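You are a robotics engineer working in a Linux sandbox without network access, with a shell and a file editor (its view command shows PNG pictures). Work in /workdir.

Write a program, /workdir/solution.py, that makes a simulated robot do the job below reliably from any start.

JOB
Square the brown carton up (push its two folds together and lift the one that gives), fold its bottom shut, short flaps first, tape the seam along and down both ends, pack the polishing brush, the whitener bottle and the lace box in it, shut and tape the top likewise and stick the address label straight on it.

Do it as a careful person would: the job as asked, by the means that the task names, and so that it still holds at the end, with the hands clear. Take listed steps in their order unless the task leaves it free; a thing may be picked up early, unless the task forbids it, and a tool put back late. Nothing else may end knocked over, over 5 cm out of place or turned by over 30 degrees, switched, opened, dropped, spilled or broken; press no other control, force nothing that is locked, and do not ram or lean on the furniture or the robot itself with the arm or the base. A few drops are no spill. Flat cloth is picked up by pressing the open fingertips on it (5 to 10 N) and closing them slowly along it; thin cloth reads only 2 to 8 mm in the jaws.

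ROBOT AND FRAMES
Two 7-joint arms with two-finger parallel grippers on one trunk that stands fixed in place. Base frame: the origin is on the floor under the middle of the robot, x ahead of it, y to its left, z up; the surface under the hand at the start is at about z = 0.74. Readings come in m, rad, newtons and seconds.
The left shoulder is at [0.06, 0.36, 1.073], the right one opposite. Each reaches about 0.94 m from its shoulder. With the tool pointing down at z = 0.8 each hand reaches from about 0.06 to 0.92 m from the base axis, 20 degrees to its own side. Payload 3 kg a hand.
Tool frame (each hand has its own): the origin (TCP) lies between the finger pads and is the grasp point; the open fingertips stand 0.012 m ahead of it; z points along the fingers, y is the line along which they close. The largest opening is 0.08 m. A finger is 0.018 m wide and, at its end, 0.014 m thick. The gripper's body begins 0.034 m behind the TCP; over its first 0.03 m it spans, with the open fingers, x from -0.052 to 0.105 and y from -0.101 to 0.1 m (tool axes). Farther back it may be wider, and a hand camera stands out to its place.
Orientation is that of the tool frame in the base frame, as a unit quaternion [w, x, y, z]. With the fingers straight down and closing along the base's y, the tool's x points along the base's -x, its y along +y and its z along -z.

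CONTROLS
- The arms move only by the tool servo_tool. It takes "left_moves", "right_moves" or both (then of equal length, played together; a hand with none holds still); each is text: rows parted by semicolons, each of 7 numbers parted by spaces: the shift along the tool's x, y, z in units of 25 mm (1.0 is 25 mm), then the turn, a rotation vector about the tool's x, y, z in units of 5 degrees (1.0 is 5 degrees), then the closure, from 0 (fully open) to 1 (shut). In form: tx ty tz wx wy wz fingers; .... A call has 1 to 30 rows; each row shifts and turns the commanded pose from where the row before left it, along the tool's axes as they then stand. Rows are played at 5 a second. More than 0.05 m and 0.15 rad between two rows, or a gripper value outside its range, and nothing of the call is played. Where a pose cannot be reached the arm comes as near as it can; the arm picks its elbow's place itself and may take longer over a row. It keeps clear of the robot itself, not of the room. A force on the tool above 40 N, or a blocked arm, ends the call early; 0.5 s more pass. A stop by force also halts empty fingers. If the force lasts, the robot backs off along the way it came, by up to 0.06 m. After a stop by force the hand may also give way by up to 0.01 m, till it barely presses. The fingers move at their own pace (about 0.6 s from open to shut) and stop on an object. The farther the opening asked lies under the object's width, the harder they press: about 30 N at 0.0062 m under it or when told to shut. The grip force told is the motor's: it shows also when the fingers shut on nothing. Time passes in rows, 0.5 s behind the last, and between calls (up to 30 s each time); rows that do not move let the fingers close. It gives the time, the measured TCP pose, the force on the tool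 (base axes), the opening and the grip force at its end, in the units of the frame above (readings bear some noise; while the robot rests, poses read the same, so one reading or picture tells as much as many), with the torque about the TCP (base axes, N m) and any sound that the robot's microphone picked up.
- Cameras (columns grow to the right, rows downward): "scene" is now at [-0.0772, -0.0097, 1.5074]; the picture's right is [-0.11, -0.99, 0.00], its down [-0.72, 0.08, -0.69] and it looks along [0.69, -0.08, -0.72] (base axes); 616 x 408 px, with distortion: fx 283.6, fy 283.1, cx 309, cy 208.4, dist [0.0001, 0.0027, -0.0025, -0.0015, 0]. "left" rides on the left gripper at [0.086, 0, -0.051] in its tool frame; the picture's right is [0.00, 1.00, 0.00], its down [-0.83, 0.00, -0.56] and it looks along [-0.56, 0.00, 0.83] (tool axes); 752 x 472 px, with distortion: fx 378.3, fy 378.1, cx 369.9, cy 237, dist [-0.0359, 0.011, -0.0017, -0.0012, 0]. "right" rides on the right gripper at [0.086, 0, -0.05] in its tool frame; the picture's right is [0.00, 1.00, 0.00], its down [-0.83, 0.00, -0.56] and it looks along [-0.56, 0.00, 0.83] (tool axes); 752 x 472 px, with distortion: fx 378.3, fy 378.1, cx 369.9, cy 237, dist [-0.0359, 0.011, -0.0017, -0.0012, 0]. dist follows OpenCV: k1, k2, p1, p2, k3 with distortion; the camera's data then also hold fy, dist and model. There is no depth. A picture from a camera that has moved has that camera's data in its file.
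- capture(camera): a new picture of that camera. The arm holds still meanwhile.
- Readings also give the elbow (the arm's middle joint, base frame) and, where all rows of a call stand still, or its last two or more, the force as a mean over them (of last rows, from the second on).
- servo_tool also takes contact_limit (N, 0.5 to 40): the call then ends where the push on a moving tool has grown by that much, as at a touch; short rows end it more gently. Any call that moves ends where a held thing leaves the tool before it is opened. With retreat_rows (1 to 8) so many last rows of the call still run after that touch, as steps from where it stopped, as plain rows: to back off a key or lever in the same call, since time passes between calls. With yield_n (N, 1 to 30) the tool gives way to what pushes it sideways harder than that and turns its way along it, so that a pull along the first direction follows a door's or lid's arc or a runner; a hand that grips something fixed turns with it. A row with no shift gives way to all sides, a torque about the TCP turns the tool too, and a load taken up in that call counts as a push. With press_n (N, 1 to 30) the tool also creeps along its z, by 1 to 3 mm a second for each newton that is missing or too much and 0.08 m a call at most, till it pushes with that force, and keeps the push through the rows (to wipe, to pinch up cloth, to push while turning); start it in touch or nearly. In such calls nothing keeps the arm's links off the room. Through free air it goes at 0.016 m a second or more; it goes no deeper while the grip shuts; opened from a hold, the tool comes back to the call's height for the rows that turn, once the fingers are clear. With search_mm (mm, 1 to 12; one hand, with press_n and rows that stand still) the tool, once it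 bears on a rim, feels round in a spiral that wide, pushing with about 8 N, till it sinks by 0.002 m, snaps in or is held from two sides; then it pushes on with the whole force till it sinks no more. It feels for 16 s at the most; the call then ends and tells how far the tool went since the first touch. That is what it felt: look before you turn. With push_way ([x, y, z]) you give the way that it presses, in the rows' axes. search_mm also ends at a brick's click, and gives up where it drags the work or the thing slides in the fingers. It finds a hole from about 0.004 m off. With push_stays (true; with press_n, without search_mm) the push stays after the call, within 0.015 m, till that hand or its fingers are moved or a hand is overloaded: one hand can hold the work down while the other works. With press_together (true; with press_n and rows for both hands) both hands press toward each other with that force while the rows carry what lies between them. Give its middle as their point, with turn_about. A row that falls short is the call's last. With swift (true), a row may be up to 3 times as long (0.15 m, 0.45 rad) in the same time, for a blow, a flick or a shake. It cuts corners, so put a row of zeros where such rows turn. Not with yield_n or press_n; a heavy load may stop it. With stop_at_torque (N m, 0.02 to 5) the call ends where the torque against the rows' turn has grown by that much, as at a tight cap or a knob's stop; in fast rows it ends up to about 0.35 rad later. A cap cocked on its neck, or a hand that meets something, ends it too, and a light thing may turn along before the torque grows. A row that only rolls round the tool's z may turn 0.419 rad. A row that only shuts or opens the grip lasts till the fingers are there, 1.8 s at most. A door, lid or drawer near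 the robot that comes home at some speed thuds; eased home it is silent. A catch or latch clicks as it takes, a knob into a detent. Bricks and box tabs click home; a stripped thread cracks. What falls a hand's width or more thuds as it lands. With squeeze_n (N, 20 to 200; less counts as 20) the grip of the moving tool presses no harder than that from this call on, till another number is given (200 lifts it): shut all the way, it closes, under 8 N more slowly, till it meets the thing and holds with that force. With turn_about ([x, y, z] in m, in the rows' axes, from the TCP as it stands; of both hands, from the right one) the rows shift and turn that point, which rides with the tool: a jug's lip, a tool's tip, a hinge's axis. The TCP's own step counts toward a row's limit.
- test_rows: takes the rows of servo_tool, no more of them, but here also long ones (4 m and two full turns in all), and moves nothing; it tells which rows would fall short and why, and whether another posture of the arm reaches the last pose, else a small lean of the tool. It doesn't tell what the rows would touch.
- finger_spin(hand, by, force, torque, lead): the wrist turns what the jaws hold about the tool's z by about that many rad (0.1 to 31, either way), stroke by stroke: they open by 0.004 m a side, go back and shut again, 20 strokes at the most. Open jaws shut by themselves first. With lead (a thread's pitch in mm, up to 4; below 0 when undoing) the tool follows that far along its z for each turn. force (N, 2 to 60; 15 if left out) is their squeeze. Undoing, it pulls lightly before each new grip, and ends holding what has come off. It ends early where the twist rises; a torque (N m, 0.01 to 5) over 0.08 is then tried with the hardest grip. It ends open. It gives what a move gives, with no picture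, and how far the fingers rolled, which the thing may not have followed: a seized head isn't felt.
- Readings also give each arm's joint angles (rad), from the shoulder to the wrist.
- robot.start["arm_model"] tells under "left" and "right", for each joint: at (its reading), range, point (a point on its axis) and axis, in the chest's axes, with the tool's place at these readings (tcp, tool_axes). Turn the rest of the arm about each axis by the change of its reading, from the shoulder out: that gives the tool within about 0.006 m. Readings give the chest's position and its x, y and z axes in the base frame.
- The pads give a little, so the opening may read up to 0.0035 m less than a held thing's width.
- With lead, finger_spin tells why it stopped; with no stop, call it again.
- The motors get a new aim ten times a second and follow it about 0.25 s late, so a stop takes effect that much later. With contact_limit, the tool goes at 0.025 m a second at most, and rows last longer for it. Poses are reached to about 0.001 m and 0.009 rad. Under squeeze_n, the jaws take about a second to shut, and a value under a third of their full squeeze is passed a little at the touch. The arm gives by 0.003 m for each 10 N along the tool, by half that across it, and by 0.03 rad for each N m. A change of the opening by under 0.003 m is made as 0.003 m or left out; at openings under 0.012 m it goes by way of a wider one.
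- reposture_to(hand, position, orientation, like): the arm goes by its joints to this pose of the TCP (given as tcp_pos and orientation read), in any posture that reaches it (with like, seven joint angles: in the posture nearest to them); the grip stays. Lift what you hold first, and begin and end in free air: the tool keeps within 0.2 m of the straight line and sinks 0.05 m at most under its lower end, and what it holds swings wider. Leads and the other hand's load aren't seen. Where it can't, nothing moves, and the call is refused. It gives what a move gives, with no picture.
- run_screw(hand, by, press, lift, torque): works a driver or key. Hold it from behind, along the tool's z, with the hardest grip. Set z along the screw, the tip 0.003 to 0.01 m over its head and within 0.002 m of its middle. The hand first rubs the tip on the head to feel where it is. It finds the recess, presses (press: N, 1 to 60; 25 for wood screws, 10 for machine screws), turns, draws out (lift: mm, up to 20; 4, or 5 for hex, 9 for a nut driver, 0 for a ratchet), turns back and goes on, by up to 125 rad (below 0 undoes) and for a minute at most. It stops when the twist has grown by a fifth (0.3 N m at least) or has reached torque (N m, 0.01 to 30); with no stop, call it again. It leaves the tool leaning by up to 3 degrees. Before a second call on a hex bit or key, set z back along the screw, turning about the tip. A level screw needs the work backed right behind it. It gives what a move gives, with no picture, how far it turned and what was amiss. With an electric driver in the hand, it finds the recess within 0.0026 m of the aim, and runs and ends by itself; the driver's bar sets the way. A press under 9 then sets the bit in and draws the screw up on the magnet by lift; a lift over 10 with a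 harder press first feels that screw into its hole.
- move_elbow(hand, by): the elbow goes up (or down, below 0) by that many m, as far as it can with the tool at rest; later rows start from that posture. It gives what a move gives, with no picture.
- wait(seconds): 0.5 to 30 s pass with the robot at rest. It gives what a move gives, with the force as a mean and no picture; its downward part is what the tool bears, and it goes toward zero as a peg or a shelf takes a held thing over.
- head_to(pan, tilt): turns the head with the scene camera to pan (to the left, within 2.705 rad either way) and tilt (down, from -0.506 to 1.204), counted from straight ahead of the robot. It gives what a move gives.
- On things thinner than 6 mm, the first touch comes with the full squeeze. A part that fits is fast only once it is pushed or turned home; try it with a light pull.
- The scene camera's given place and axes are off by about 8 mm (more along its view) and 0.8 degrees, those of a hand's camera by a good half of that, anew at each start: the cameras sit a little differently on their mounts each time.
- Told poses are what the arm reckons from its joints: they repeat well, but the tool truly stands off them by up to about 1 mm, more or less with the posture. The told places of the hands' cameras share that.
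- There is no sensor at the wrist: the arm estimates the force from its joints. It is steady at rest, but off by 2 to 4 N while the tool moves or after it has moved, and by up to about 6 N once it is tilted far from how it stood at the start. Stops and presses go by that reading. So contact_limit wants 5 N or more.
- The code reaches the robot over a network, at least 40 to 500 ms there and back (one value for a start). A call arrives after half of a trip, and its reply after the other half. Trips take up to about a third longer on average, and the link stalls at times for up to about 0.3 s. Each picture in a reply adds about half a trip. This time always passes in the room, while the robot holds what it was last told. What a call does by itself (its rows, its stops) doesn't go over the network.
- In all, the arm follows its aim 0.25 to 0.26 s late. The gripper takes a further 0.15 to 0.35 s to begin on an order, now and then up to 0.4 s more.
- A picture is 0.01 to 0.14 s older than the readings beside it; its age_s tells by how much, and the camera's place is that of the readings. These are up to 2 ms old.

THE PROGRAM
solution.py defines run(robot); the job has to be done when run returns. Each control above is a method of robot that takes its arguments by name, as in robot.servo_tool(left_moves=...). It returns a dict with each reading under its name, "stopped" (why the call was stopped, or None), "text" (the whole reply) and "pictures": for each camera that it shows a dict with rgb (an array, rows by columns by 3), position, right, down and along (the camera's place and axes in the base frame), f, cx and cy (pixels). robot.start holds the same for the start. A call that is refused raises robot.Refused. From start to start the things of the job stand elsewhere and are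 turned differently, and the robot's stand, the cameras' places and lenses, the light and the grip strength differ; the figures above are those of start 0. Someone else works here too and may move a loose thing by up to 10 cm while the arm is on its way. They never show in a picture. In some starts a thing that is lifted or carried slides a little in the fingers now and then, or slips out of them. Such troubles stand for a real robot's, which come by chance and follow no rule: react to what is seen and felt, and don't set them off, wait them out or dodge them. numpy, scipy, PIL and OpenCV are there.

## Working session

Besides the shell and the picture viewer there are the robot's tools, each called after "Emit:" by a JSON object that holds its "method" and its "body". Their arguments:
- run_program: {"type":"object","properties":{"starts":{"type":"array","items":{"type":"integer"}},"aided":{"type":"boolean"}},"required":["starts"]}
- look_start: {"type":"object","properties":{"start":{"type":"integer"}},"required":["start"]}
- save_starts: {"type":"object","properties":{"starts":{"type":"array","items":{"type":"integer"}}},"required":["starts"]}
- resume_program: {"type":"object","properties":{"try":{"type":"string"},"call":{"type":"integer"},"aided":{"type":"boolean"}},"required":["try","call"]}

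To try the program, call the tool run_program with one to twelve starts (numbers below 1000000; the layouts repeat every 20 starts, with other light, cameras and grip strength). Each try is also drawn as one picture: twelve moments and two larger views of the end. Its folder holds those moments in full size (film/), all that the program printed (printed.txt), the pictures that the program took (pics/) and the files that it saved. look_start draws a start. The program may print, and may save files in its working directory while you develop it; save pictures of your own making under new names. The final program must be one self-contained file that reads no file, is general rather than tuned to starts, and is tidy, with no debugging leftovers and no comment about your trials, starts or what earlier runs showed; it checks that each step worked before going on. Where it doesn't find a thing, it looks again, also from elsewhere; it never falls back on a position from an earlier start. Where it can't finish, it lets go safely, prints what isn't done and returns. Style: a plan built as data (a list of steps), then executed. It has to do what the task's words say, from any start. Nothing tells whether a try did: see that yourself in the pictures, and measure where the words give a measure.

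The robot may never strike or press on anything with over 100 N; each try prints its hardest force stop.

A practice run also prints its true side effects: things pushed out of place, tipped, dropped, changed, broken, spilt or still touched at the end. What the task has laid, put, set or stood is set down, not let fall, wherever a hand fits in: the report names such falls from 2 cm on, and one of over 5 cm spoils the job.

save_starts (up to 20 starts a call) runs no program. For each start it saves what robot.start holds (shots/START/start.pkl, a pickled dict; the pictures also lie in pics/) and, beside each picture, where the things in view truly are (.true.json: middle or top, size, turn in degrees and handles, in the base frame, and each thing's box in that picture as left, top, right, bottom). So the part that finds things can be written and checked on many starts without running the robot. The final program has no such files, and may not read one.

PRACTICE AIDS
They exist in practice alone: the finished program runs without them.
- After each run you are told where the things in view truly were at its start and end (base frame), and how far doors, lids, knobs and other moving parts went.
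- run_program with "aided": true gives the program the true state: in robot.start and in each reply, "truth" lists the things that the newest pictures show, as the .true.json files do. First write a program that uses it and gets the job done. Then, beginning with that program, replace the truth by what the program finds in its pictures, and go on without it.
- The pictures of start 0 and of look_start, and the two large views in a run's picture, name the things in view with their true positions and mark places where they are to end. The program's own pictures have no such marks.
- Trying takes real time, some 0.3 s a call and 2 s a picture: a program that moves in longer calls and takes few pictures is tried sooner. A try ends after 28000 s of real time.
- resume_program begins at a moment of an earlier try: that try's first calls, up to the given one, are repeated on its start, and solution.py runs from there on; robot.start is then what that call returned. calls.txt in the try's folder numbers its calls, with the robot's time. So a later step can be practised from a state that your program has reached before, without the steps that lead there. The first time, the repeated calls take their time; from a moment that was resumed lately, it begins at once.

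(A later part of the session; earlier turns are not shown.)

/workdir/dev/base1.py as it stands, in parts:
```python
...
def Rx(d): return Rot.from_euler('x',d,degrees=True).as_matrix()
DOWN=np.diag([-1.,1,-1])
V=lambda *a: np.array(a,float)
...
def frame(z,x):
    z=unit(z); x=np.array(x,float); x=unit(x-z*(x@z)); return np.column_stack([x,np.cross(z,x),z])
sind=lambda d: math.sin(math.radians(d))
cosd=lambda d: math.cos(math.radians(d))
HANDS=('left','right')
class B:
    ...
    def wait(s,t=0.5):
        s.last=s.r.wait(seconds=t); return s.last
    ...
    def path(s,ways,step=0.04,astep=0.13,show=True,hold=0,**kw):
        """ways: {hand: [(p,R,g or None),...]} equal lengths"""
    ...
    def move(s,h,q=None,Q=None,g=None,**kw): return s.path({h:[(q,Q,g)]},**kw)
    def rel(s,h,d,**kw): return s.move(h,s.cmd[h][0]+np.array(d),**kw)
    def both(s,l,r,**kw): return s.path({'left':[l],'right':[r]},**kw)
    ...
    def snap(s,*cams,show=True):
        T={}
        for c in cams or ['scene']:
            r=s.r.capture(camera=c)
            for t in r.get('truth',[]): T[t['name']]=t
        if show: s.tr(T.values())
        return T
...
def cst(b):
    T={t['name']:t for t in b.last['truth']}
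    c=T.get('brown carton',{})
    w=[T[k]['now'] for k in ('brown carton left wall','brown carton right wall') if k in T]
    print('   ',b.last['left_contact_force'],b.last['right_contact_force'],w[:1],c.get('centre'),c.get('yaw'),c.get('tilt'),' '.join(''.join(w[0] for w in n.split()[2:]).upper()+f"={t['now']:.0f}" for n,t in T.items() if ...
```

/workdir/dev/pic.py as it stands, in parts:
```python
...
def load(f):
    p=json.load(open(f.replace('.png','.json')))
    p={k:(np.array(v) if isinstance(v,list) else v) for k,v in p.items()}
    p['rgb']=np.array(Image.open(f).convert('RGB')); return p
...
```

View /workdir/start0/pics/000_scene.png

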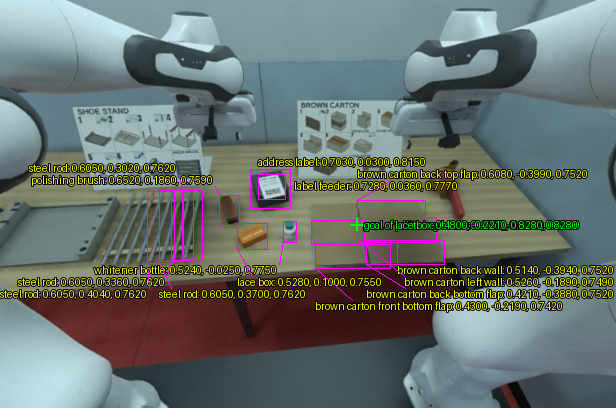

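View /workdir/runs/010_start1/film.png

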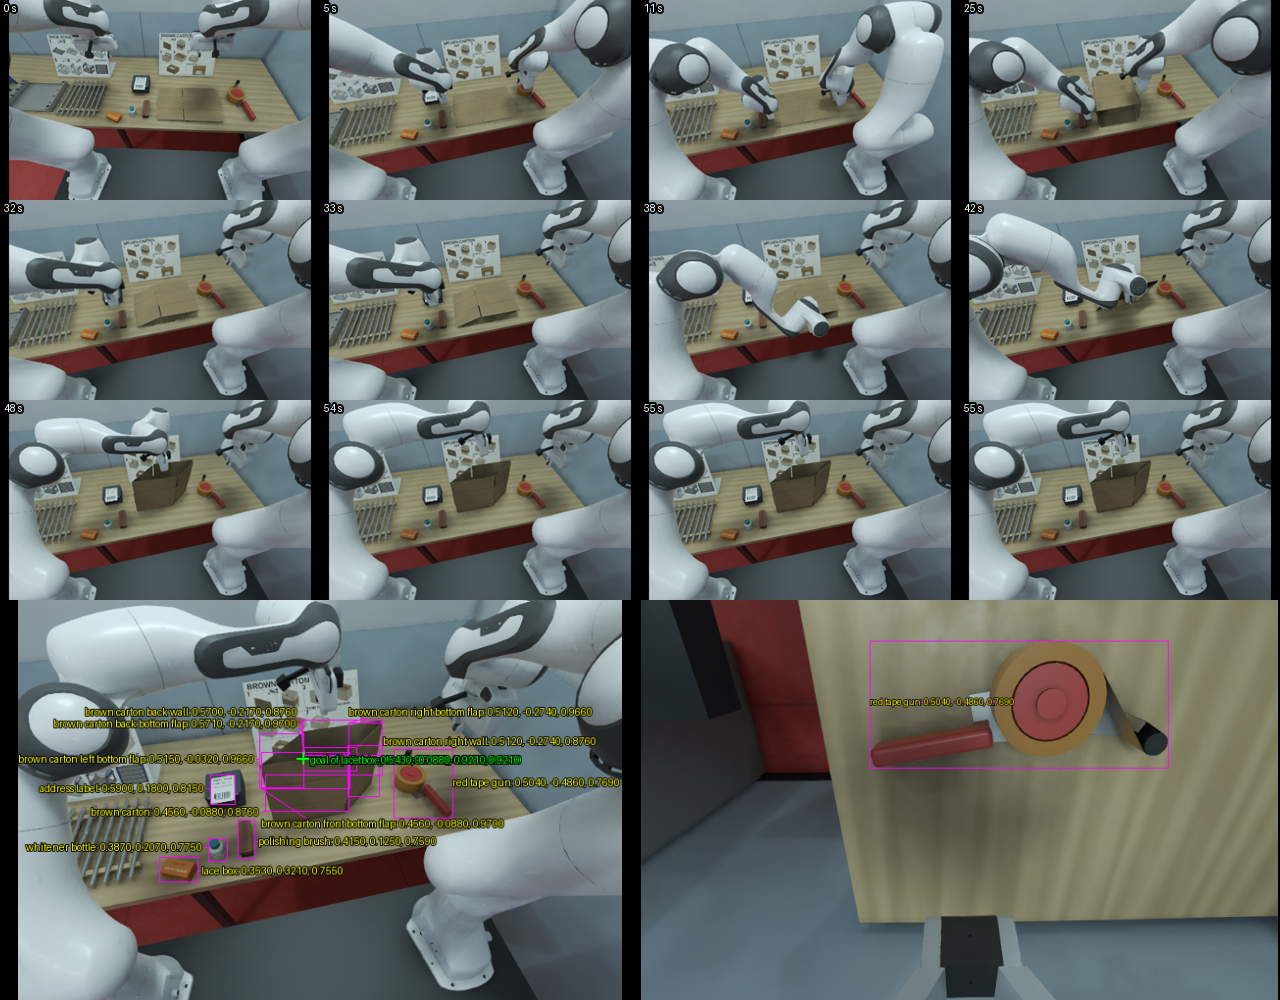

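```bash
cd /workdir && cat runs/010_start1/calls.txt | head -40; cat runs/010_start1/printed.txt | tail -30; python3 -c "
import json
T=json.load(open('shots/1/pics/000_scene.true.json'))
for t in (T if isinstance(T,list) else T['things']): print({k:v for k,v in t.items() if k!='box'})
"
```

```text
1 1.4 s head_to
2 5.3 s servo_tool
3 7.1 s servo_tool
4 7.6 s capture
5 10.8 s servo_tool
6 14.4 s servo_tool
7 17.9 s servo_tool
8 21.5 s servo_tool
9 25.1 s servo_tool
10 28.7 s servo_tool
11 29.9 s servo_tool
12 32.2 s servo_tool
13 32.7 s capture
14 35.5 s servo_tool
15 37.1 s servo_tool
16 38.5 s servo_tool
17 41.2 s servo_tool
18 41.7 s capture
19 42.3 s capture
20 45.1 s servo_tool
21 48.4 s servo_tool
22 48.9 s capture
23 50.9 s servo_tool
24 52.8 s servo_tool
25 54.4 s servo_tool
26 54.8 s capture
   T: C [0.479, -0.073, 0.742] yaw -90.0 tilt 0 in [0.435, -0.073, 0.828] LBF=0 LW=25 LTF=0 FBF=0 FTF=0 BW=155 RBF=-0 BBF=0
  l t 38.5 [ 0.3702 -0.1514  0.8182] err [1.2 0.6 0.4] 0.2 F [0.2, -0.6, 1.4] gap 0.0497 
    [-2.3, -1.3, 0.0] [-1.6, 0.8, 0.4] [34.0] [0.501, -0.083, 0.807] -86.0 29  
   T: C [0.501, -0.083, 0.807] yaw -86.0 tilt 29 in [0.504, -0.082, 0.905] BBF=-0 LBF=0 FBF=0 BW=146 RBF=-0 LW=34 BTF=0 LTF=0 FTF=1 RW=34
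  l t 45.1 [ 0.4468 -0.1521  0.9507] err [ 1.3 -0.1  0.5] 0.3 F [-0.7, -0.8, 1.9] gap 0.0033 
    [-0.7, -0.8, 1.9] [-2.0, 0.9, 0.4] [25.2] [0.496, -0.068, 0.817] -88.0 34 BBF=-5 FTF=3 
    [-0.5, 0.0, -2.1] [-3.0, 0.6, -0.3] [41.2] [0.45, -0.094, 0.888] -90.0 87 BBF=-2 LTF=-1 FTF=1 
   T: C [0.449, -0.094, 0.889] yaw -90.0 tilt 87 in [0.534, -0.096, 0.938] BBF=-2 LBF=0 FBF=0 BW=139 RBF=-0 LW=41 RW=41 BTF=0 LTF=-1 FTF=1
  l t 50.9 [ 0.5639 -0.1518  1.0029] err [1.9 0.2 1.9] 0.4 F [0.0, 1.7, 2.5] gap 0.0033 
    [0.0, 1.7, 2.5] [-2.9, 0.7, 0.1] [41.1] [0.45, -0.094, 0.881] -90.0 88 BBF=-2 LTF=-1 FTF=1 
  l t 52.8 [ 0.5638 -0.1522  1.0028] err [ 1.8 -0.2  1.8] 0.4 F [-0.2, -0.2, 0.0] gap 0.0484 
    [-0.2, -0.2, 0.0] [-2.8, 0.9, -0.1] [40.4] [0.456, -0.088, 0.876] -90.0 90 FTF=1 
  l t 54.4 [ 0.5637 -0.1516  1.1011] err [1.7 0.4 0.1] 0.2 F [0.5, 0.0, -0.8] gap 0.0484 
   T: C [0.456, -0.088, 0.876] yaw -90.0 tilt 90 in [0.543, -0.088, 0.921] BBF=-1 FBF=0 LBF=0 RBF=-0 BW=140 LW=40 RW=40 BTF=0 LTF=-1
{'name': 'brown carton', 'centre': [0.48, -0.065, 0.742], 'size': [0.24, 0.101, 0.004], 'yaw': -90.0, 'tilt': 0, 'foot_top_z': [0.74, 0.743]}
{'name': 'polishing brush', 'centre': [0.415, 0.125, 0.759], 'size': [0.12, 0.042, 0.038], 'yaw': 0.0, 'tilt': 0, 'foot_top_z': [0.74, 0.778]}
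{'name': 'brown carton inside', 'top': [0.435, -0.065, 0.828], 'size': [0.228, 0.158], 'yaw': -90.0}
{'name': 'whitener bottle', 'centre': [0.387, 0.207, 0.775], 'size': [0.042, 0.042, 0.071], 'yaw': 10.0, 'tilt': 0, 'foot_top_z': [0.74, 0.811]}
{'name': 'lace box', 'centre': [0.353, 0.321, 0.755], 'size': [0.085, 0.048, 0.03], 'yaw': 67.0, 'tilt': 0, 'foot_top_z': [0.74, 0.77]}
{'name': 'address label', 'centre': [0.59, 0.18, 0.815], 'size': [0.076, 0.114, 0.0], 'yaw': -90.0, 'tilt': 0, 'foot_top_z': [0.814, 0.816]}
{'name': 'brown carton back top flap', 'centre': [0.574, -0.235, 0.752], 'handles': [[0.609, -0.235, 0.752]], 'moves': 'turns', 'axis': [0.0, 1.0, 0.0], 'pivot': [0.531, -0.235, 0.752], 'now': 0.0, 'shut_open': [90.0, 0.0]}
{'name': 'steel rod', 'centre': [0.505, 0.452, 0.762], 'size': [0.308, 0.012, 0.012], 'yaw': 0.0, 'tilt': 11, 'foot_top_z': [0.755, 0.769]}
{'name': 'brown carton back wall', 'centre': [0.48, -0.235, 0.752], 'moves': 'turns', 'axis': [-1.0, 0.0, 0.0], 'pivot': [0.48, -0.355, 0.75], 'now': 178.0, 'shut_open': [90.0, 0.0]}
{'name': 'steel rod', 'centre': [0.505, 0.486, 0.762], 'size': [0.308, 0.012, 0.012], 'yaw': 0.0, 'tilt': 11, 'foot_top_z': [0.755, 0.769]}
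{'name': 'label feeder', 'centre': [0.616, 0.18, 0.777], 'size': [0.12, 0.118, 0.075], 'yaw': -90.0, 'tilt': 0, 'foot_top_z': [0.74, 0.815]}
{'name': 'steel rod', 'centre': [0.505, 0.52, 0.762], 'size': [0.308, 0.012, 0.012], 'yaw': 0.0, 'tilt': 11, 'foot_top_z': [0.755, 0.769]}
{'name': 'brown carton back bottom flap', 'centre': [0.386, -0.235, 0.752], 'handles': [[0.352, -0.274, 0.752]], 'moves': 'turns', 'axis': [0.0, -1.0, 0.0], 'pivot': [0.429, -0.235, 0.752], 'now': 0.0, 'shut_open': [90.0, 0.0]}
{'name': 'brown carton front top flap', 'centre': [0.574, -0.065, 0.742], 'handles': [[0.609, -0.065, 0.742]], 'moves': 'turns', 'axis': [0.0, -1.0, 0.0], 'pivot': [0.531, -0.065, 0.742], 'now': 0.0, 'shut_open': [90.0, 0.0]}
{'name': 'steel rod', 'centre': [0.505, 0.554, 0.762], 'size': [0.308, 0.012, 0.012], 'yaw': 0.0, 'tilt': 11, 'foot_top_z': [0.755, 0.769]}
{'name': 'brown carton left top flap', 'centre': [0.57, -0.03, 0.749], 'handles': [[0.605, -0.03, 0.749]], 'moves': 'turns', 'axis': [0.0, 1.0, -0.03], 'pivot': [0.527, -0.03, 0.749], 'now': 0.0, 'shut_open': [90.0, 0.0]}
```

```bash
cd /workdir && cat dev/base1.py - > solution.py <<'E'
def run(robot):
    b=B(robot)
    T=b.snap(show=False)
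    c=V(0.5135,-0.153,0)
    def P(h,th,z,g,c=c,off=0.0):
        s=1 if h=='left' else -1
        u=V(sind(th),-cosd(th),0)
        n=V(cosd(th),sind(th),0)
        return c+V(0,s*0.12,z)+n*s*0.00175-u*s*off,frame([0,0,-1],-u),g
    b.both(P('left',40,1.06,0.4),P('right',40,1.06,0.4),show=False)
    b.both(P('left',40,0.985,0.4),P('right',40,0.985,0.4),show=False); b.snap()
    b.both(P('left',40,0.985,1),P('right',40,0.985,1),hold=4); cst(b)
    for a0,a1 in ((40,90),(90,115),(115,138),(138,90)):
        A=np.linspace(a0,a1,9)[1:]
        b.path({h:[P(h,a,0.985,1) for a in A] for h in HANDS},hold=2,show=False); cst(b); print(b.last['left_torque'],b.last['right_torque'])
        if b.last['stopped']: return
    b.both(P('left',90,0.985,0.4),P('right',90,0.985,0.4),hold=4,show=False); cst(b)
    b.both(P('left',90,1.06,0.4),P('right',90,1.06,0.4),show=False); b.snap()
E
```

```text
(no output)
```

Emit:
{"method": "resume_program", "body": {"try": "010_start1", "call": 26, "aided": true}}

```text
start 1: the program ran to its end; ended at 81 s after 12 calls; force stops 0; side effects: none; picture: runs/011_start1/film.png
truly, at the start (base frame, m): brown carton middle [0.48, -0.065, 0.742], turned -90.0 degrees; polishing brush middle [0.415, 0.125, 0.759], turned 0.0 degrees; brown carton inside top [0.435, -0.065, 0.828], turned -90.0 degrees; whitener bottle middle [0.387, 0.207, 0.775], turned 10.0 degrees; lace box middle [0.353, 0.321, 0.755], turned 67.0 degrees; address label middle [0.59, 0.18, 0.815], turned -90.0 degrees; brown carton back top flap middle [0.574, -0.235, 0.752], turned to 0.0 degrees (shut 90.0, open 0.0); steel rod middle [0.505, 0.452, 0.762], turned 0.0 degrees; brown carton back wall middle [0.48, -0.235, 0.752], turned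 to 178.0 degrees (shut 90.0, open 0.0); steel rod middle [0.505, 0.486, 0.762], turned 0.0 degrees; label feeder middle [0.616, 0.18, 0.777], turned -90.0 degrees; steel rod middle [0.505, 0.52, 0.762], turned 0.0 degrees; brown carton back bottom flap middle [0.386, -0.235, 0.752], turned to 0.0 degrees (shut 90.0, open 0.0); brown carton front top flap middle [0.574, -0.065, 0.742], turned to 0.0 degrees (shut 90.0, open 0.0); steel rod middle [0.505, 0.554, 0.762], turned 0.0 degrees; brown carton left top flap middle [0.57, -0.03, 0.749], turned to 0.0 degrees (shut 90.0, open 0.0)
truly, at the end (base frame, m): brown carton middle [0.425, -0.153, 0.876], turned -89.0 degrees; polishing brush middle [0.415, 0.125, 0.759], turned 0.0 degrees; brown carton inside top [0.512, -0.152, 0.921], turned -89.0 degrees; whitener bottle middle [0.387, 0.207, 0.775], turned 10.0 degrees; lace box middle [0.353, 0.321, 0.755], turned 67.0 degrees; address label middle [0.59, 0.18, 0.815], turned -90.0 degrees; brown carton left bottom flap middle [0.511, -0.031, 0.966], turned to 0.1 degrees (shut 90.0, open 0.0); brown carton right bottom flap middle [0.513, -0.275, 0.966], turned to 0.0 degrees (shut 90.0, open 0.0); brown carton back bottom flap middle [0.6, -0.153, 0.97], turned to -0.6 degrees (shut 90.0, open 0.0); brown carton front bottom flap middle [0.425, -0.153, 0.97], turned to 0.0 degrees (shut 90.0, open 0.0); brown carton left wall middle [0.511, -0.031, 0.876], turned to 89.3 degrees (shut 90.0, open 0.0); brown carton right wall middle [0.514, -0.275, 0.876], turned to 89.3 degrees (shut 90.0, open 0.0); brown carton back wall middle [0.599, -0.153, 0.876], turned to 90.7 degrees (shut 90.0, open 0.0); brown carton left top flap middle [0.511, -0.03, 0.787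], turned to -1.3 degrees (shut 90.0, open 0.0); brown carton right top flap middle [0.513, -0.275, 0.787], turned to 0.3 degrees (shut 90.0, open 0.0); brown carton back top flap middle [0.599, -0.153, 0.783], turned to 0.1 degrees (shut 90.0, open 0.0)
truly, parts that move: brown carton back top flap turns from 90 (shut) to 0 (open) degrees: 0 at the start, -0.1 to 0.3 on the way, 0.1 at the end; brown carton back wall turns from 90 (shut) to 0 (open) degrees: 178 at the start, 45 to 178 on the way, 90.7 at the end; brown carton back bottom flap turns from 90 (shut) to 0 (open) degrees: 0 at the start, -5.3 to 0 on the way, -0.6 at the end; brown carton front top flap turns from 90 (shut) to 0 (open) degrees: 0 at the start, 0 to 3 on the way, 0.6 at the end; brown carton left top flap turns from 90 (shut) to 0 (open) degrees: 0 at the start, -1.4 to 0 on the way, -1.3 at the end; brown carton left bottom flap turns from 90 (shut) to 0 (open) degrees: 0 at the start, 0 to 1 on the way, 0.1 at the end; brown carton left wall turns from 90 (shut) to 0 (open) degrees: 24.7 at the start, 24.7 to 135 on the way, 89.3 at the end; brown carton front bottom flap turns from 90 (shut) to 0 (open) degrees: 0 at the start, 0 to 0 on the way, 0 at the end
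   T: C [0.456, -0.088, 0.876] yaw -90.0 tilt 90 LBF=0 RBF=-0 FBF=0 BBF=-1 LW=40 RW=40 BW=140 LTF=-1 RTF=0 FTF=1 BTF=0
  l t 64.0 [ 0.5142 -0.0321  0.9848] err [-0.6 -0.2 -0.2] 0.3 F [1.3, 0.3, -0.2] gap 0.0033 
  r t 64.0 [ 0.5134 -0.2742  0.9864] err [ 1.2 -0.1  1.4] 0.1 F [-0.8, -1.5, -0.2] gap 0.0033 
    [1.3, 0.3, -0.2] [-0.8, -1.5, -0.2] [39.4] [0.457, -0.087, 0.876] -89.0 90 LTF=-1 FTF=1 
    [0.2, 0.9, -0.5] [-1.2, -0.3, -0.2] [89.0] [0.426, -0.153, 0.876] -89.0 90 LTF=-1 FTF=1 
[0.04, 0.05, -0.12] [-0.08, -0.31, -0.16]
    [-0.7, 1.7, -0.3] [-0.2, -0.6, -0.1] [114.0] [0.434, -0.19, 0.876] -89.0 90 LTF=-1 FTF=1 
[0.03, 0.08, -0.05] [-0.13, -0.05, -0.07]
    [-3.2, 0.2, 0.0] [2.7, 0.7, 0.8] [135.0] [0.452, -0.216, 0.877] -89.0 90 LBF=1 RBF=1 LTF=-1 
[0.09, 0.01, -0.5] [-0.15, -0.19, -0.47]
    [0.5, 1.1, 0.9] [-0.8, -0.8, 1.3] [89.4] [0.425, -0.153, 0.876] -89.0 90 LTF=-1 
[0.08, 0.04, -0.01] [-0.03, 0.0, 0.11]
    [0.9, -0.3, 0.8] [-1.8, 0.6, -0.3] [89.3] [0.425, -0.153, 0.876] -89.0 90 LTF=-1 
   T: C [0.425, -0.153, 0.876] yaw -89.0 tilt 90 LBF=0 RBF=0 BBF=-1 FBF=0 LW=89 RW=89 BW=91 LTF=-1 BTF=0 FTF=1
```

```bash
cd /workdir
cat runs/011_start1/calls.txt | tail -14; cat dev/base1.py - > solution.py <<'E'
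def run(robot):
    b=B(robot)
    T=b.snap(show=False)
    for n in ('right bottom flap','left bottom flap','back bottom flap','front bottom flap'): print({k:v for k,v in T['brown carton '+n].items() if k in('centre','handles','pivot')})
    b.move('right',g=0.4,hold=3,show=False); b.rel('right',[0,0,0.06],show=False)
    R=frame([0,0,-1],[-1,0,0])
    x=0.5125+0.027; yw=-0.2725; zh=0.923
    def P(d,z): return V(x,yw+d,zh+z+0.012),R,1
    b.move('right',*P(-0.035,0.12),show=False); b.move('right',*P(-0.035,0.06),show=False)
    b.path({'right':[P(0.045,0.055)]},step=0.01,show=False); cst(b)
    b.path({'right':[P(0.05,0.0035)]},step=0.01,show=False); cst(b)
    b.path({'right':[P(0.0,0.1)]},step=0.01,show=False); cst(b)
    for D in (0.015,0.03,0.04):
        b.path({'right':[P(0.0,0.07),P(0.045,0.04),P(0.045,-D)]},step=0.02,show=False); cst(b)
        b.path({'right':[P(0.045,0.08)]},step=0.02,show=False); cst(b)
    b.wait(10); cst(b)
    b.snap()
E
```

```text
25 54.4 s servo_tool
26 54.8 s capture
27 55.5 s capture
28 58.6 s servo_tool
29 60.8 s servo_tool
30 61.2 s capture
31 64.0 s servo_tool
32 66.9 s servo_tool
33 69.9 s servo_tool
34 72.8 s servo_tool
35 75.8 s servo_tool
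36 78.6 s servo_tool
37 79.9 s servo_tool
38 80.4 s capture
```

Emit:
{"method": "resume_program", "body": {"try": "011_start1", "call": 35, "aided": true}}

```text
start 1: the program ran to its end; ended at 119 s after 16 calls; force stops 2, the hardest at 40 N; side effects: wj carton left bottom is still touched; picture: runs/012_start1/film.png
truly, at the start (base frame, m): brown carton middle [0.48, -0.065, 0.742], turned -90.0 degrees; polishing brush middle [0.415, 0.125, 0.759], turned 0.0 degrees; brown carton inside top [0.435, -0.065, 0.828], turned -90.0 degrees; whitener bottle middle [0.387, 0.207, 0.775], turned 10.0 degrees; lace box middle [0.353, 0.321, 0.755], turned 67.0 degrees; address label middle [0.59, 0.18, 0.815], turned -90.0 degrees; brown carton back top flap middle [0.574, -0.235, 0.752], turned to 0.0 degrees (shut 90.0, open 0.0); steel rod middle [0.505, 0.452, 0.762], turned 0.0 degrees; brown carton back wall middle [0.48, -0.235, 0.752], turned to 178.0 degrees (shut 90.0, open 0.0); steel rod middle [0.505, 0.486, 0.762], turned 0.0 degrees; label feeder middle [0.616, 0.18, 0.777], turned -90.0 degrees; steel rod middle [0.505, 0.52, 0.762], turned 0.0 degrees; brown carton back bottom flap middle [0.386, -0.235, 0.752], turned to 0.0 degrees (shut 90.0, open 0.0); brown carton front top flap middle [0.574, -0.065, 0.742], turned to 0.0 degrees (shut 90.0, open 0.0); steel rod middle [0.505, 0.554, 0.762], turned 0.0 degrees; brown carton left top flap middle [0.57, -0.03, 0.749], turned to 0.0 degrees (shut 90.0, open 0.0)
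truly, at the end (base frame, m): brown carton middle [0.429, -0.154, 0.876], turned -88.0 degrees; polishing brush middle [0.415, 0.125, 0.759], turned 0.0 degrees; brown carton inside top [0.515, -0.151, 0.921], turned -88.0 degrees; whitener bottle middle [0.387, 0.207, 0.775], turned 10.0 degrees; lace box middle [0.353, 0.321, 0.755], turned 67.0 degrees; address label middle [0.59, 0.18, 0.815], turned -90.0 degrees; brown carton left bottom flap middle [0.511, -0.032, 0.966], turned to -1.7 degrees (shut 90.0, open 0.0); brown carton right bottom flap middle [0.52, -0.235, 0.935], turned to 74.7 degrees (shut 90.0, open 0.0); brown carton back bottom flap middle [0.604, -0.155, 0.97], turned to -1.4 degrees (shut 90.0, open 0.0); brown carton left wall middle [0.511, -0.033, 0.877], turned to 87.4 degrees (shut 90.0, open 0.0); brown carton front bottom flap middle [0.428, -0.154, 0.97], turned to -1.5 degrees (shut 90.0, open 0.0); brown carton right wall middle [0.52, -0.276, 0.877], turned to 87.4 degrees (shut 90.0, open 0.0); brown carton back wall middle [0.603, -0.155, 0.877], turned to 92.6 degrees (shut 90.0, open 0.0); brown carton left top flap middle [0.511, -0.032, 0.787], turned to -1.3 degrees (shut 90.0, open 0.0); brown carton right top flap middle [0.52, -0.276, 0.787], turned to 0.3 degrees (shut 90.0, open 0.0); brown carton back top flap middle [0.602, -0.155, 0.783], turned to 0.6 degrees (shut 90.0, open 0.0)
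truly, parts that move: brown carton back top flap turns from 90 (shut) to 0 (open) degrees: 0 at the start, -0.1 to 1 on the way, 0.6 at the end; brown carton back wall turns from 90 (shut) to 0 (open) degrees: 178 at the start, 45 to 178 on the way, 92.6 at the end; brown carton back bottom flap turns from 90 (shut) to 0 (open) degrees: 0 at the start, -1.5 to 0 on the way, -1.4 at the end; brown carton front top flap turns from 90 (shut) to 0 (open) degrees: 0 at the start, 0 to 1.4 on the way, 1.4 at the end; brown carton left top flap turns from 90 (shut) to 0 (open) degrees: 0 at the start, -1.3 to 0 on the way, -1.3 at the end; brown carton front bottom flap turns from 90 (shut) to 0 (open) degrees: 0 at the start, -2.5 to 0 on the way, -1.5 at the end; brown carton left bottom flap turns from 90 (shut) to 0 (open) degrees: 0 at the start, -1.7 to 4.6 on the way, -1.7 at the end; brown carton right bottom flap turns from 90 (shut) to 0 (open) degrees: -0 at the start, -0 to 139.7 on the way, 74.7 at the end
{'centre': [0.513, -0.275, 0.966], 'handles': [[0.486, -0.275, 1.001]], 'pivot': [0.513, -0.275, 0.923]}
{'centre': [0.511, -0.032, 0.966], 'handles': [[0.539, -0.032, 1.001]], 'pivot': [0.511, -0.032, 0.923]}
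{'centre': [0.6, -0.153, 0.97], 'handles': [[0.6, -0.192, 1.005]], 'pivot': [0.599, -0.153, 0.927]}
{'centre': [0.425, -0.153, 0.97], 'handles': [[0.425, -0.114, 1.005]], 'pivot': [0.425, -0.153, 0.927]}
    [0.6, 6.2, 0.5] [-0.6, -6.8, 0.2] [89.0] [0.428, -0.153, 0.883] -89.0 90 LBF=5 RBF=50 LTF=-1 BTF=1 
    [-0.9, 4.3, 0.2] [1.9, -2.2, 7.4] [88.1] [0.427, -0.153, 0.876] -88.0 90 RBF=86 LTF=-1 
    [1.1, -0.1, 0.5] [-1.5, 1.0, -0.2] [88.5] [0.427, -0.154, 0.877] -89.0 90 RBF=44 LTF=-1 FTF=1 
    [-0.8, 0.1, 0.0] [-0.9, -1.1, 8.9] [88.0] [0.428, -0.154, 0.876] -88.0 90 RBF=112 FBF=-1 FTF=1 
    [-0.7, 1.8, 0.3] [-1.5, -1.3, 1.8] [87.6] [0.428, -0.155, 0.877] -88.0 90 LBF=-1 RBF=82 BBF=-1 FBF=-1 LTF=-1 stopped in row 3 (left hand): the force on the tool passed its limit at 40 N (th
    [-0.1, 0.6, 0.3] [-1.1, 1.1, 7.1] [87.6] [0.429, -0.155, 0.877] -88.0 90 LBF=-1 RBF=131 BBF=-2 FBF=-2 
    [-1.7, 4.4, 1.5] [2.0, -2.7, -2.6] [87.1] [0.429, -0.154, 0.877] -88.0 90 LBF=-2 RBF=68 BBF=-2 FBF=-2 LTF=-1 
    [-0.3, 1.2, -0.3] [-1.1, 0.5, 6.3] [87.6] [0.428, -0.155, 0.877] -88.0 90 LBF=-1 RBF=140 BBF=-1 FBF=-2 FTF=1 
    [0.0, 0.7, -0.6] [-1.6, -0.6, 0.3] [87.4] [0.429, -0.154, 0.876] -88.0 90 LBF=-2 RBF=75 BBF=-1 FBF=-2 LTF=-1 stopped in row 6 (left hand): the force on the tool passed its limit at 40 N (th
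    [0.0, 0.0, -1.3] [-1.9, 0.4, 0.0] [87.4] [0.429, -0.154, 0.876] -88.0 90 LBF=-2 RBF=75 BBF=-1 FBF=-2 LTF=-1 
   T: C [0.429, -0.154, 0.876] yaw -88.0 tilt 90 in [0.515, -0.151, 0.921] LBF=-2 RBF=75 BBF=-1 LW=87 FBF=-2 RW=87 BW=93 LTF=-1 RTF=0 BTF=1
```

```bash
cd /workdir
cat dev/base1.py - > solution.py <<'E'
def run(robot):
    b=B(robot)
    T=b.snap(show=False)
    b.move('right',g=0.4,hold=3,show=False); b.rel('right',[0,0,0.06],show=False)
    p,R=b.cmd['left']; piv=V(0.511,-0.034,0.923)
    b.path({'left':[(piv+Rx(-a)@(p-piv),Rx(-a)@R) for a in (5,10,15,20)]},show=False); cst(b)
    R=frame([0,0,-1],[-1,0,0])
    x=0.5125+0.02; yw=-0.2725; zh=0.923
    def P(d,z,l=0): 
        Q=Rx(-l)@R
        return V(x,yw+d,zh+z)-Q@V(0,0,0.012),Q,1
    b.move('right',*P(-0.035,0.12),show=False); b.move('right',*P(-0.035,0.07),show=False)
    b.path({'right':[P(-0.01,0.07),P(0.02,0.06),P(0.04,0.04),P(0.055,0.02),P(0.06,0.0035)]},step=0.01,show=False); cst(b)
    b.wait(1); cst(b); b.wait(20); cst(b)
    b.path({'right':[P(0.04,0.05),P(0.02,0.09)]},step=0.01,show=False); cst(b)
    b.path({'right':[P(0.04,0.05),P(0.06,0.0),P(0.045,-0.04)]},step=0.02,show=False); cst(b)
    for d in (0.035,0.025,0.02):
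        b.path({'right':[P(d,-0.04)]},step=0.004,hold=2,show=False,contact_limit=15); cst(b)
    b.snap('scene','left',show=False)
    b.path({'right':[P(0.045,-0.04),P(0.05,0.0),P(0.04,0.08)]},step=0.02,show=False); cst(b)
    b.wait(10); cst(b)
    b.rel('right',[0,0,0.06],show=False)
    b.move('right',V(0.385,-0.235,1.06),frame([0,0,-1],[-1,0,0]),show=False)
    b.move('right',V(0.385,-0.235,1.005),show=False)
    b.snap()
E
```

```text
(no output)
```

Emit:
{"method": "resume_program", "body": {"try": "011_start1", "call": 35, "aided": true}}

```text
start 1: the program ran to its end; ended at 144 s after 22 calls; force stops 2, the hardest at 49 N; side effects: wj carton left bottom is still touched; picture: runs/013_start1/film.png
truly, at the start (base frame, m): brown carton middle [0.48, -0.065, 0.742], turned -90.0 degrees; polishing brush middle [0.415, 0.125, 0.759], turned 0.0 degrees; brown carton inside top [0.435, -0.065, 0.828], turned -90.0 degrees; whitener bottle middle [0.387, 0.207, 0.775], turned 10.0 degrees; lace box middle [0.353, 0.321, 0.755], turned 67.0 degrees; address label middle [0.59, 0.18, 0.815], turned -90.0 degrees; brown carton back top flap middle [0.574, -0.235, 0.752], turned to 0.0 degrees (shut 90.0, open 0.0); steel rod middle [0.505, 0.452, 0.762], turned 0.0 degrees; brown carton back wall middle [0.48, -0.235, 0.752], turned to 178.0 degrees (shut 90.0, open 0.0); steel rod middle [0.505, 0.486, 0.762], turned 0.0 degrees; label feeder middle [0.616, 0.18, 0.777], turned -90.0 degrees; steel rod middle [0.505, 0.52, 0.762], turned 0.0 degrees; brown carton back bottom flap middle [0.386, -0.235, 0.752], turned to 0.0 degrees (shut 90.0, open 0.0); brown carton front top flap middle [0.574, -0.065, 0.742], turned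 to 0.0 degrees (shut 90.0, open 0.0); steel rod middle [0.505, 0.554, 0.762], turned 0.0 degrees; brown carton left top flap middle [0.57, -0.03, 0.749], turned to 0.0 degrees (shut 90.0, open 0.0)
truly, at the end (base frame, m): brown carton middle [0.456, -0.144, 0.887], turned -77.0 degrees; polishing brush middle [0.415, 0.125, 0.759], turned 0.0 degrees; brown carton inside top [0.541, -0.121, 0.93], turned -77.0 degrees; whitener bottle middle [0.387, 0.207, 0.775], turned 10.0 degrees; lace box middle [0.353, 0.321, 0.755], turned 67.0 degrees; address label middle [0.59, 0.18, 0.815], turned -90.0 degrees; brown carton left bottom flap middle [0.516, -0.005, 0.964], turned to -9.9 degrees (shut 90.0, open 0.0); brown carton left wall middle [0.517, -0.02, 0.876], turned to 80.9 degrees (shut 90.0, open 0.0); brown carton front bottom flap middle [0.455, -0.136, 0.98], turned to -1.1 degrees (shut 90.0, open 0.0); brown carton back bottom flap middle [0.639, -0.122, 0.979], turned to -13.3 degrees (shut 90.0, open 0.0); brown carton right bottom flap middle [0.567, -0.22, 0.973], turned to 44.6 degrees (shut 90.0, open 0.0); brown carton left top flap middle [0.518, -0.028, 0.786], turned to -1.3 degrees (shut 90.0, open 0.0); brown carton back wall middle [0.63, -0.133, 0.887], turned to 99.1 degrees (shut 90.0, open 0.0); brown carton right wall middle [0.569, -0.257, 0.898], turned to 80.9 degrees (shut 90.0, open 0.0); brown carton front top flap middle [0.457, -0.153, 0.794], turned to 0.4 degrees (shut 90.0, open 0.0); brown carton back top flap middle [0.63, -0.142, 0.794], turned to 1.0 degrees (shut 90.0, open 0.0)
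truly, parts that move: brown carton back top flap turns from 90 (shut) to 0 (open) degrees: 0 at the start, 0 to 2.3 on the way, 1 at the end; brown carton back wall turns from 90 (shut) to 0 (open) degrees: 178 at the start, 90.6 to 178 on the way, 99.1 at the end; brown carton back bottom flap turns from 90 (shut) to 0 (open) degrees: 0 at the start, -27.1 to 0 on the way, -13.3 at the end; brown carton front top flap turns from 90 (shut) to 0 (open) degrees: 0 at the start, -0.6 to 0.6 on the way, 0.4 at the end; brown carton left top flap turns from 90 (shut) to 0 (open) degrees: 0 at the start, -1.3 to 0 on the way, -1.3 at the end; brown carton left bottom flap turns from 90 (shut) to 0 (open) degrees: 0.1 at the start, -15.1 to 0.9 on the way, -9.9 at the end; brown carton right bottom flap turns from 90 (shut) to 0 (open) degrees: 0.3 at the start, -6.8 to 77.4 on the way, 44.6 at the end; brown carton left wall turns from 90 (shut) to 0 (open) degrees: 89.4 at the start, 79.2 to 89.4 on the way, 80.9 at the end
    [0.1, -0.8, -1.1] [-1.2, 0.3, 0.0] [83.4] [0.438, -0.159, 0.897] -83.0 91 LBF=-9 LTF=-1 
    [1.1, 17.2, 8.3] [-1.2, -26.1, 26.5] [79.2] [0.449, -0.124, 0.876] -79.0 90 RBF=66 BBF=-21 LTF=-1 BTF=2 
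    [1.1, 17.0, 8.2] [-1.1, -25.2, 25.7] [79.2] [0.449, -0.124, 0.876] -79.0 90 RBF=66 BBF=-22 LTF=-1 BTF=2 
    [0.5, 16.4, 8.2] [-0.1, -21.0, 21.8] [79.4] [0.448, -0.124, 0.876] -79.0 90 RBF=71 BBF=-27 LTF=-1 BTF=2 
    [1.1, 0.6, 0.2] [-1.6, 1.1, -1.7] [80.0] [0.446, -0.156, 0.893] -80.0 91 LBF=-11 RBF=41 BBF=-13 LTF=-1 
    [2.3, 5.8, -1.1] [-4.3, -3.9, 8.8] [82.0] [0.451, -0.142, 0.877] -79.0 90 LBF=-15 RBF=73 BBF=-23 LTF=-1 stopped in row 8 (right hand): the force on the tool passed its limit at 43 N (t
    [1.2, 2.5, -1.3] [-2.4, -1.6, 5.6] [82.7] [0.451, -0.142, 0.876] -80.0 90 LBF=-15 RBF=73 BBF=-20 LTF=-1 stopped in row 4 (right hand): the force on the tool changed by as much as was a
    [2.5, 0.1, -0.6] [-1.8, -1.7, 4.8] [83.2] [0.451, -0.142, 0.876] -80.0 90 LBF=-15 RBF=73 BBF=-18 LTF=-1 stopped in row 4 (right hand): the force on the tool changed by as much as was a
    [1.5, -0.5, 0.4] [-3.4, 0.3, 6.1] [83.6] [0.451, -0.142, 0.876] -80.0 90 LBF=-15 RBF=74 BBF=-18 LTF=-1 stopped in row 4 (right hand): the force on the tool changed by as much as was a
    [4.1, -0.7, -0.8] [-4.8, 0.9, 7.1] [84.7] [0.452, -0.143, 0.876] -80.0 90 LBF=-15 RBF=77 BBF=-18 LTF=-1 stopped in row 3 (right hand): the force on the tool passed its limit at 49 N (t
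    [3.5, -0.6, -0.8] [-4.9, 0.3, 7.1] [84.7] [0.452, -0.143, 0.876] -80.0 90 LBF=-15 RBF=77 BBF=-18 LTF=-1 
   T: C [0.456, -0.144, 0.887] yaw -77.0 tilt 91 in [0.541, -0.121, 0.93] LBF=-10 LW=81 FBF=-1 BBF=-13 RBF=45 LTF=-1 BW=99 RW=81 FTF=0 BTF=1
```

```bash
cd /workdir && cat dev/base1.py - > solution.py <<'E'
def run(robot):
    b=B(robot)
    T=b.snap(show=False)
    b.both((None,None,0.6),(None,None,0.4),hold=3,show=False)
    b.both((b.cmd['left'][0]+V(-0.055,0,0),),(b.cmd['right'][0]+V(0,0,0.06),),show=False)
    b.move('left',g=1,hold=3,show=False)
    R=frame([0,0,-1],[-1,0,0])
    x=0.5125+0.028; yw=-0.2725; zh=0.923
    def P(d,z,l=0): 
        Q=Rx(-l)@R
        return V(x,yw+d,zh+z)-Q@V(0,0,0.012),Q,1
    b.move('right',*P(-0.035,0.12),show=False); b.move('right',*P(-0.035,0.07),show=False); cst(b)
    b.path({'right':[P(-0.01,0.07),P(0.02,0.06),P(0.04,0.04),P(0.055,0.02),P(0.06,0.0035)]},step=0.01,show=False); cst(b)
    b.wait(1); cst(b); b.wait(20); cst(b)
    b.path({'right':[P(0.04,0.05),P(0.02,0.09)]},step=0.01,show=False); cst(b)
    b.path({'right':[P(0.04,0.05),P(0.06,0.0),P(0.05,-0.04)]},step=0.02,show=False); cst(b)
    for d in (0.04,0.03,0.022):
        b.path({'right':[P(d,-0.04)]},step=0.004,hold=2,show=False,contact_limit=15); cst(b)
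    b.wait(5); cst(b)
    b.snap('scene',show=False)
    b.path({'right':[P(0.045,-0.04),P(0.05,0.0),P(0.04,0.08)]},step=0.02,show=False); cst(b)
    b.wait(10); cst(b)
    b.rel('right',[0,0,0.06],show=False)
    b.snap()
E
```

```text
(no output)
```

Emit:
{"method": "resume_program", "body": {"try": "011_start1", "call": 35, "aided": true}}

```text
start 1: the program ran to its end; ended at 149 s after 20 calls; force stops 0; side effects: wj carton left bottom is still touched; picture: runs/014_start1/film.png
truly, at the start (base frame, m): brown carton middle [0.48, -0.065, 0.742], turned -90.0 degrees; polishing brush middle [0.415, 0.125, 0.759], turned 0.0 degrees; brown carton inside top [0.435, -0.065, 0.828], turned -90.0 degrees; whitener bottle middle [0.387, 0.207, 0.775], turned 10.0 degrees; lace box middle [0.353, 0.321, 0.755], turned 67.0 degrees; address label middle [0.59, 0.18, 0.815], turned -90.0 degrees; brown carton back top flap middle [0.574, -0.235, 0.752], turned to 0.0 degrees (shut 90.0, open 0.0); steel rod middle [0.505, 0.452, 0.762], turned 0.0 degrees; brown carton back wall middle [0.48, -0.235, 0.752], turned to 178.0 degrees (shut 90.0, open 0.0); steel rod middle [0.505, 0.486, 0.762], turned 0.0 degrees; label feeder middle [0.616, 0.18, 0.777], turned -90.0 degrees; steel rod middle [0.505, 0.52, 0.762], turned 0.0 degrees; brown carton back bottom flap middle [0.386, -0.235, 0.752], turned to 0.0 degrees (shut 90.0, open 0.0); brown carton front top flap middle [0.574, -0.065, 0.742], turned to 0.0 degrees (shut 90.0, open 0.0); steel rod middle [0.505, 0.554, 0.762], turned 0.0 degrees; brown carton left top flap middle [0.57, -0.03, 0.749], turned to 0.0 degrees (shut 90.0, open 0.0)
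truly, at the end (base frame, m): brown carton middle [0.428, -0.154, 0.876], turned -88.0 degrees; polishing brush middle [0.415, 0.125, 0.759], turned 0.0 degrees; brown carton inside top [0.515, -0.15, 0.921], turned -88.0 degrees; whitener bottle middle [0.387, 0.207, 0.775], turned 10.0 degrees; lace box middle [0.353, 0.321, 0.755], turned 67.0 degrees; address label middle [0.59, 0.18, 0.815], turned -90.0 degrees; brown carton left bottom flap middle [0.511, -0.032, 0.966], turned to -0.0 degrees (shut 90.0, open 0.0); brown carton left wall middle [0.511, -0.032, 0.876], turned to 87.9 degrees (shut 90.0, open 0.0); brown carton front bottom flap middle [0.428, -0.154, 0.97], turned to -0.3 degrees (shut 90.0, open 0.0); brown carton back bottom flap middle [0.602, -0.153, 0.97], turned to -0.6 degrees (shut 90.0, open 0.0); brown carton right bottom flap middle [0.52, -0.232, 0.919], turned to 95.4 degrees (shut 90.0, open 0.0); brown carton right wall middle [0.52, -0.275, 0.876], turned to 87.9 degrees (shut 90.0, open 0.0); brown carton left top flap middle [0.511, -0.031, 0.787], turned to -1.3 degrees (shut 90.0, open 0.0); brown carton back wall middle [0.602, -0.153, 0.876], turned to 92.1 degrees (shut 90.0, open 0.0); brown carton front top flap middle [0.429, -0.154, 0.783], turned to 0.2 degrees (shut 90.0, open 0.0); brown carton back top flap middle [0.601, -0.153, 0.783], turned to 1.1 degrees (shut 90.0, open 0.0)
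truly, parts that move: brown carton back top flap turns from 90 (shut) to 0 (open) degrees: 0 at the start, 0 to 1.1 on the way, 1.1 at the end; brown carton back wall turns from 90 (shut) to 0 (open) degrees: 178 at the start, 90.5 to 178 on the way, 92.1 at the end; brown carton back bottom flap turns from 90 (shut) to 0 (open) degrees: 0 at the start, -0.6 to 0 on the way, -0.6 at the end; brown carton front top flap turns from 90 (shut) to 0 (open) degrees: 0 at the start, 0 to 0.6 on the way, 0.2 at the end; brown carton left top flap turns from 90 (shut) to 0 (open) degrees: 0 at the start, -1.3 to 0 on the way, -1.3 at the end; brown carton left bottom flap turns from 90 (shut) to 0 (open) degrees: 0.1 at the start, -0.9 to 0.8 on the way, -0 at the end; brown carton right bottom flap turns from 90 (shut) to 0 (open) degrees: 0.3 at the start, 0 to 157.1 on the way, 95.4 at the end; brown carton left wall turns from 90 (shut) to 0 (open) degrees: 89.4 at the start, 87.2 to 89.5 on the way, 87.9 at the end
    [0.3, -0.5, 0.3] [-1.1, 1.2, 2.2] [88.8] [0.426, -0.154, 0.876] -89.0 90 LTF=-1 
    [-0.2, 2.6, 0.2] [0.3, -3.0, 4.8] [89.3] [0.427, -0.152, 0.876] -89.0 90 RBF=88 
    [0.1, 2.5, -0.1] [0.2, -2.9, 4.1] [89.4] [0.427, -0.152, 0.876] -89.0 90 RBF=88 
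    [0.1, 2.2, 0.0] [-0.2, -2.0, 4.0] [89.5] [0.427, -0.152, 0.876] -89.0 90 RBF=89 
    [0.2, 0.1, 0.0] [-1.8, 0.9, -1.3] [88.8] [0.426, -0.154, 0.876] -89.0 90 RBF=52 LTF=-1 
    [-0.6, 1.5, -0.7] [-0.9, 0.7, 5.3] [88.3] [0.428, -0.153, 0.877] -88.0 90 RBF=137 BTF=1 
    [0.1, -3.5, -0.6] [-1.1, 4.9, 0.6] [87.5] [0.427, -0.157, 0.877] -88.0 90 RBF=141 
    [0.5, -4.6, -0.5] [-2.0, 5.8, -0.3] [87.3] [0.427, -0.158, 0.879] -88.0 90 RBF=150 
    [0.3, -4.7, -0.4] [-0.6, 7.1, 0.6] [87.2] [0.427, -0.158, 0.879] -88.0 90 RBF=157 
    [0.3, -4.5, -0.3] [-0.6, 6.8, 0.7] [87.2] [0.427, -0.158, 0.879] -88.0 90 RBF=157 
    [-0.6, -0.1, 0.0] [-0.6, -0.9, -0.6] [87.9] [0.428, -0.154, 0.877] -88.0 90 RBF=95 LTF=-1 
    [-0.3, -0.5, -0.3] [-0.8, -1.0, -0.3] [87.9] [0.428, -0.154, 0.877] -88.0 90 RBF=95 LTF=-1 
   T: C [0.428, -0.154, 0.876] yaw -88.0 tilt 90 in [0.515, -0.15, 0.921] LBF=-0 LW=88 FBF=-0 BBF=-1 RBF=95 RW=88 LTF=-1 BW=92 FTF=0 BTF=1
```

```bash
cd /workdir
cat dev/base1.py - > solution.py <<'E'
def run(robot):
    b=B(robot)
    T=b.snap(show=False)
    c=V(0.5125,-0.1525,0); zh=0.923; psi=20
    def P(h,d,z):
        s=1 if h=='left' else -1
        R=frame([0,0,-1],[-cosd(psi),s*sind(psi),0]); e=V(sind(psi),s*cosd(psi),0)
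        return c+V(0,s*(0.12-d),zh+z+0.012)+e*0.047,R,0
    def go(W,**kw): b.path({h:[P(h,*w) for w in W] for h in HANDS},show=False,**kw); cst(b)
    go([(-0.025,0.125),(-0.025,0.065)])
    go([(-0.01,0.065),(0.015,0.055),(0.03,0.04),(0.04,0.02),(0.042,0.0)],step=0.01)
    go([(0.042,-0.025)],step=0.01,hold=10)
    go([(0.042,0.02),(0.03,0.11)])
    def Q(h,d,z,lean=20):
        s=1 if h=='left' else -1
        R=frame([-s*sind(lean),0,-cosd(lean)],[s,0,0])
        return c+V(s*(0.085-d),0,0.927+z)-R@V(0,0,0.012),R,1
    def go2(W,**kw): b.path({h:[Q(h,*w) for w in W] for h in HANDS},show=False,**kw); cst(b)
    b.both((c+V(0.1,0.15,1.08),frame([0,0,-1],[0,1,0])),(c+V(-0.11,-0.1,1.08),DOWN),show=False)
    go2([(-0.03,0.12),(-0.03,0.07)]); b.snap(show=False)
    for w in [(-0.01,0.07),(0.0,0.068),(0.01,0.065),(0.02,0.06),(0.035,0.045),(0.045,0.02),(0.045,0.005)]:
        go2([w],step=0.005)
        if max(np.linalg.norm(b.last[h+'_contact_force']) for h in HANDS)>20: break
    b.wait(3)
    go2([(0.03,0.06),(0.0,0.12)]); b.snap()
E
```

```text
(no output)
```

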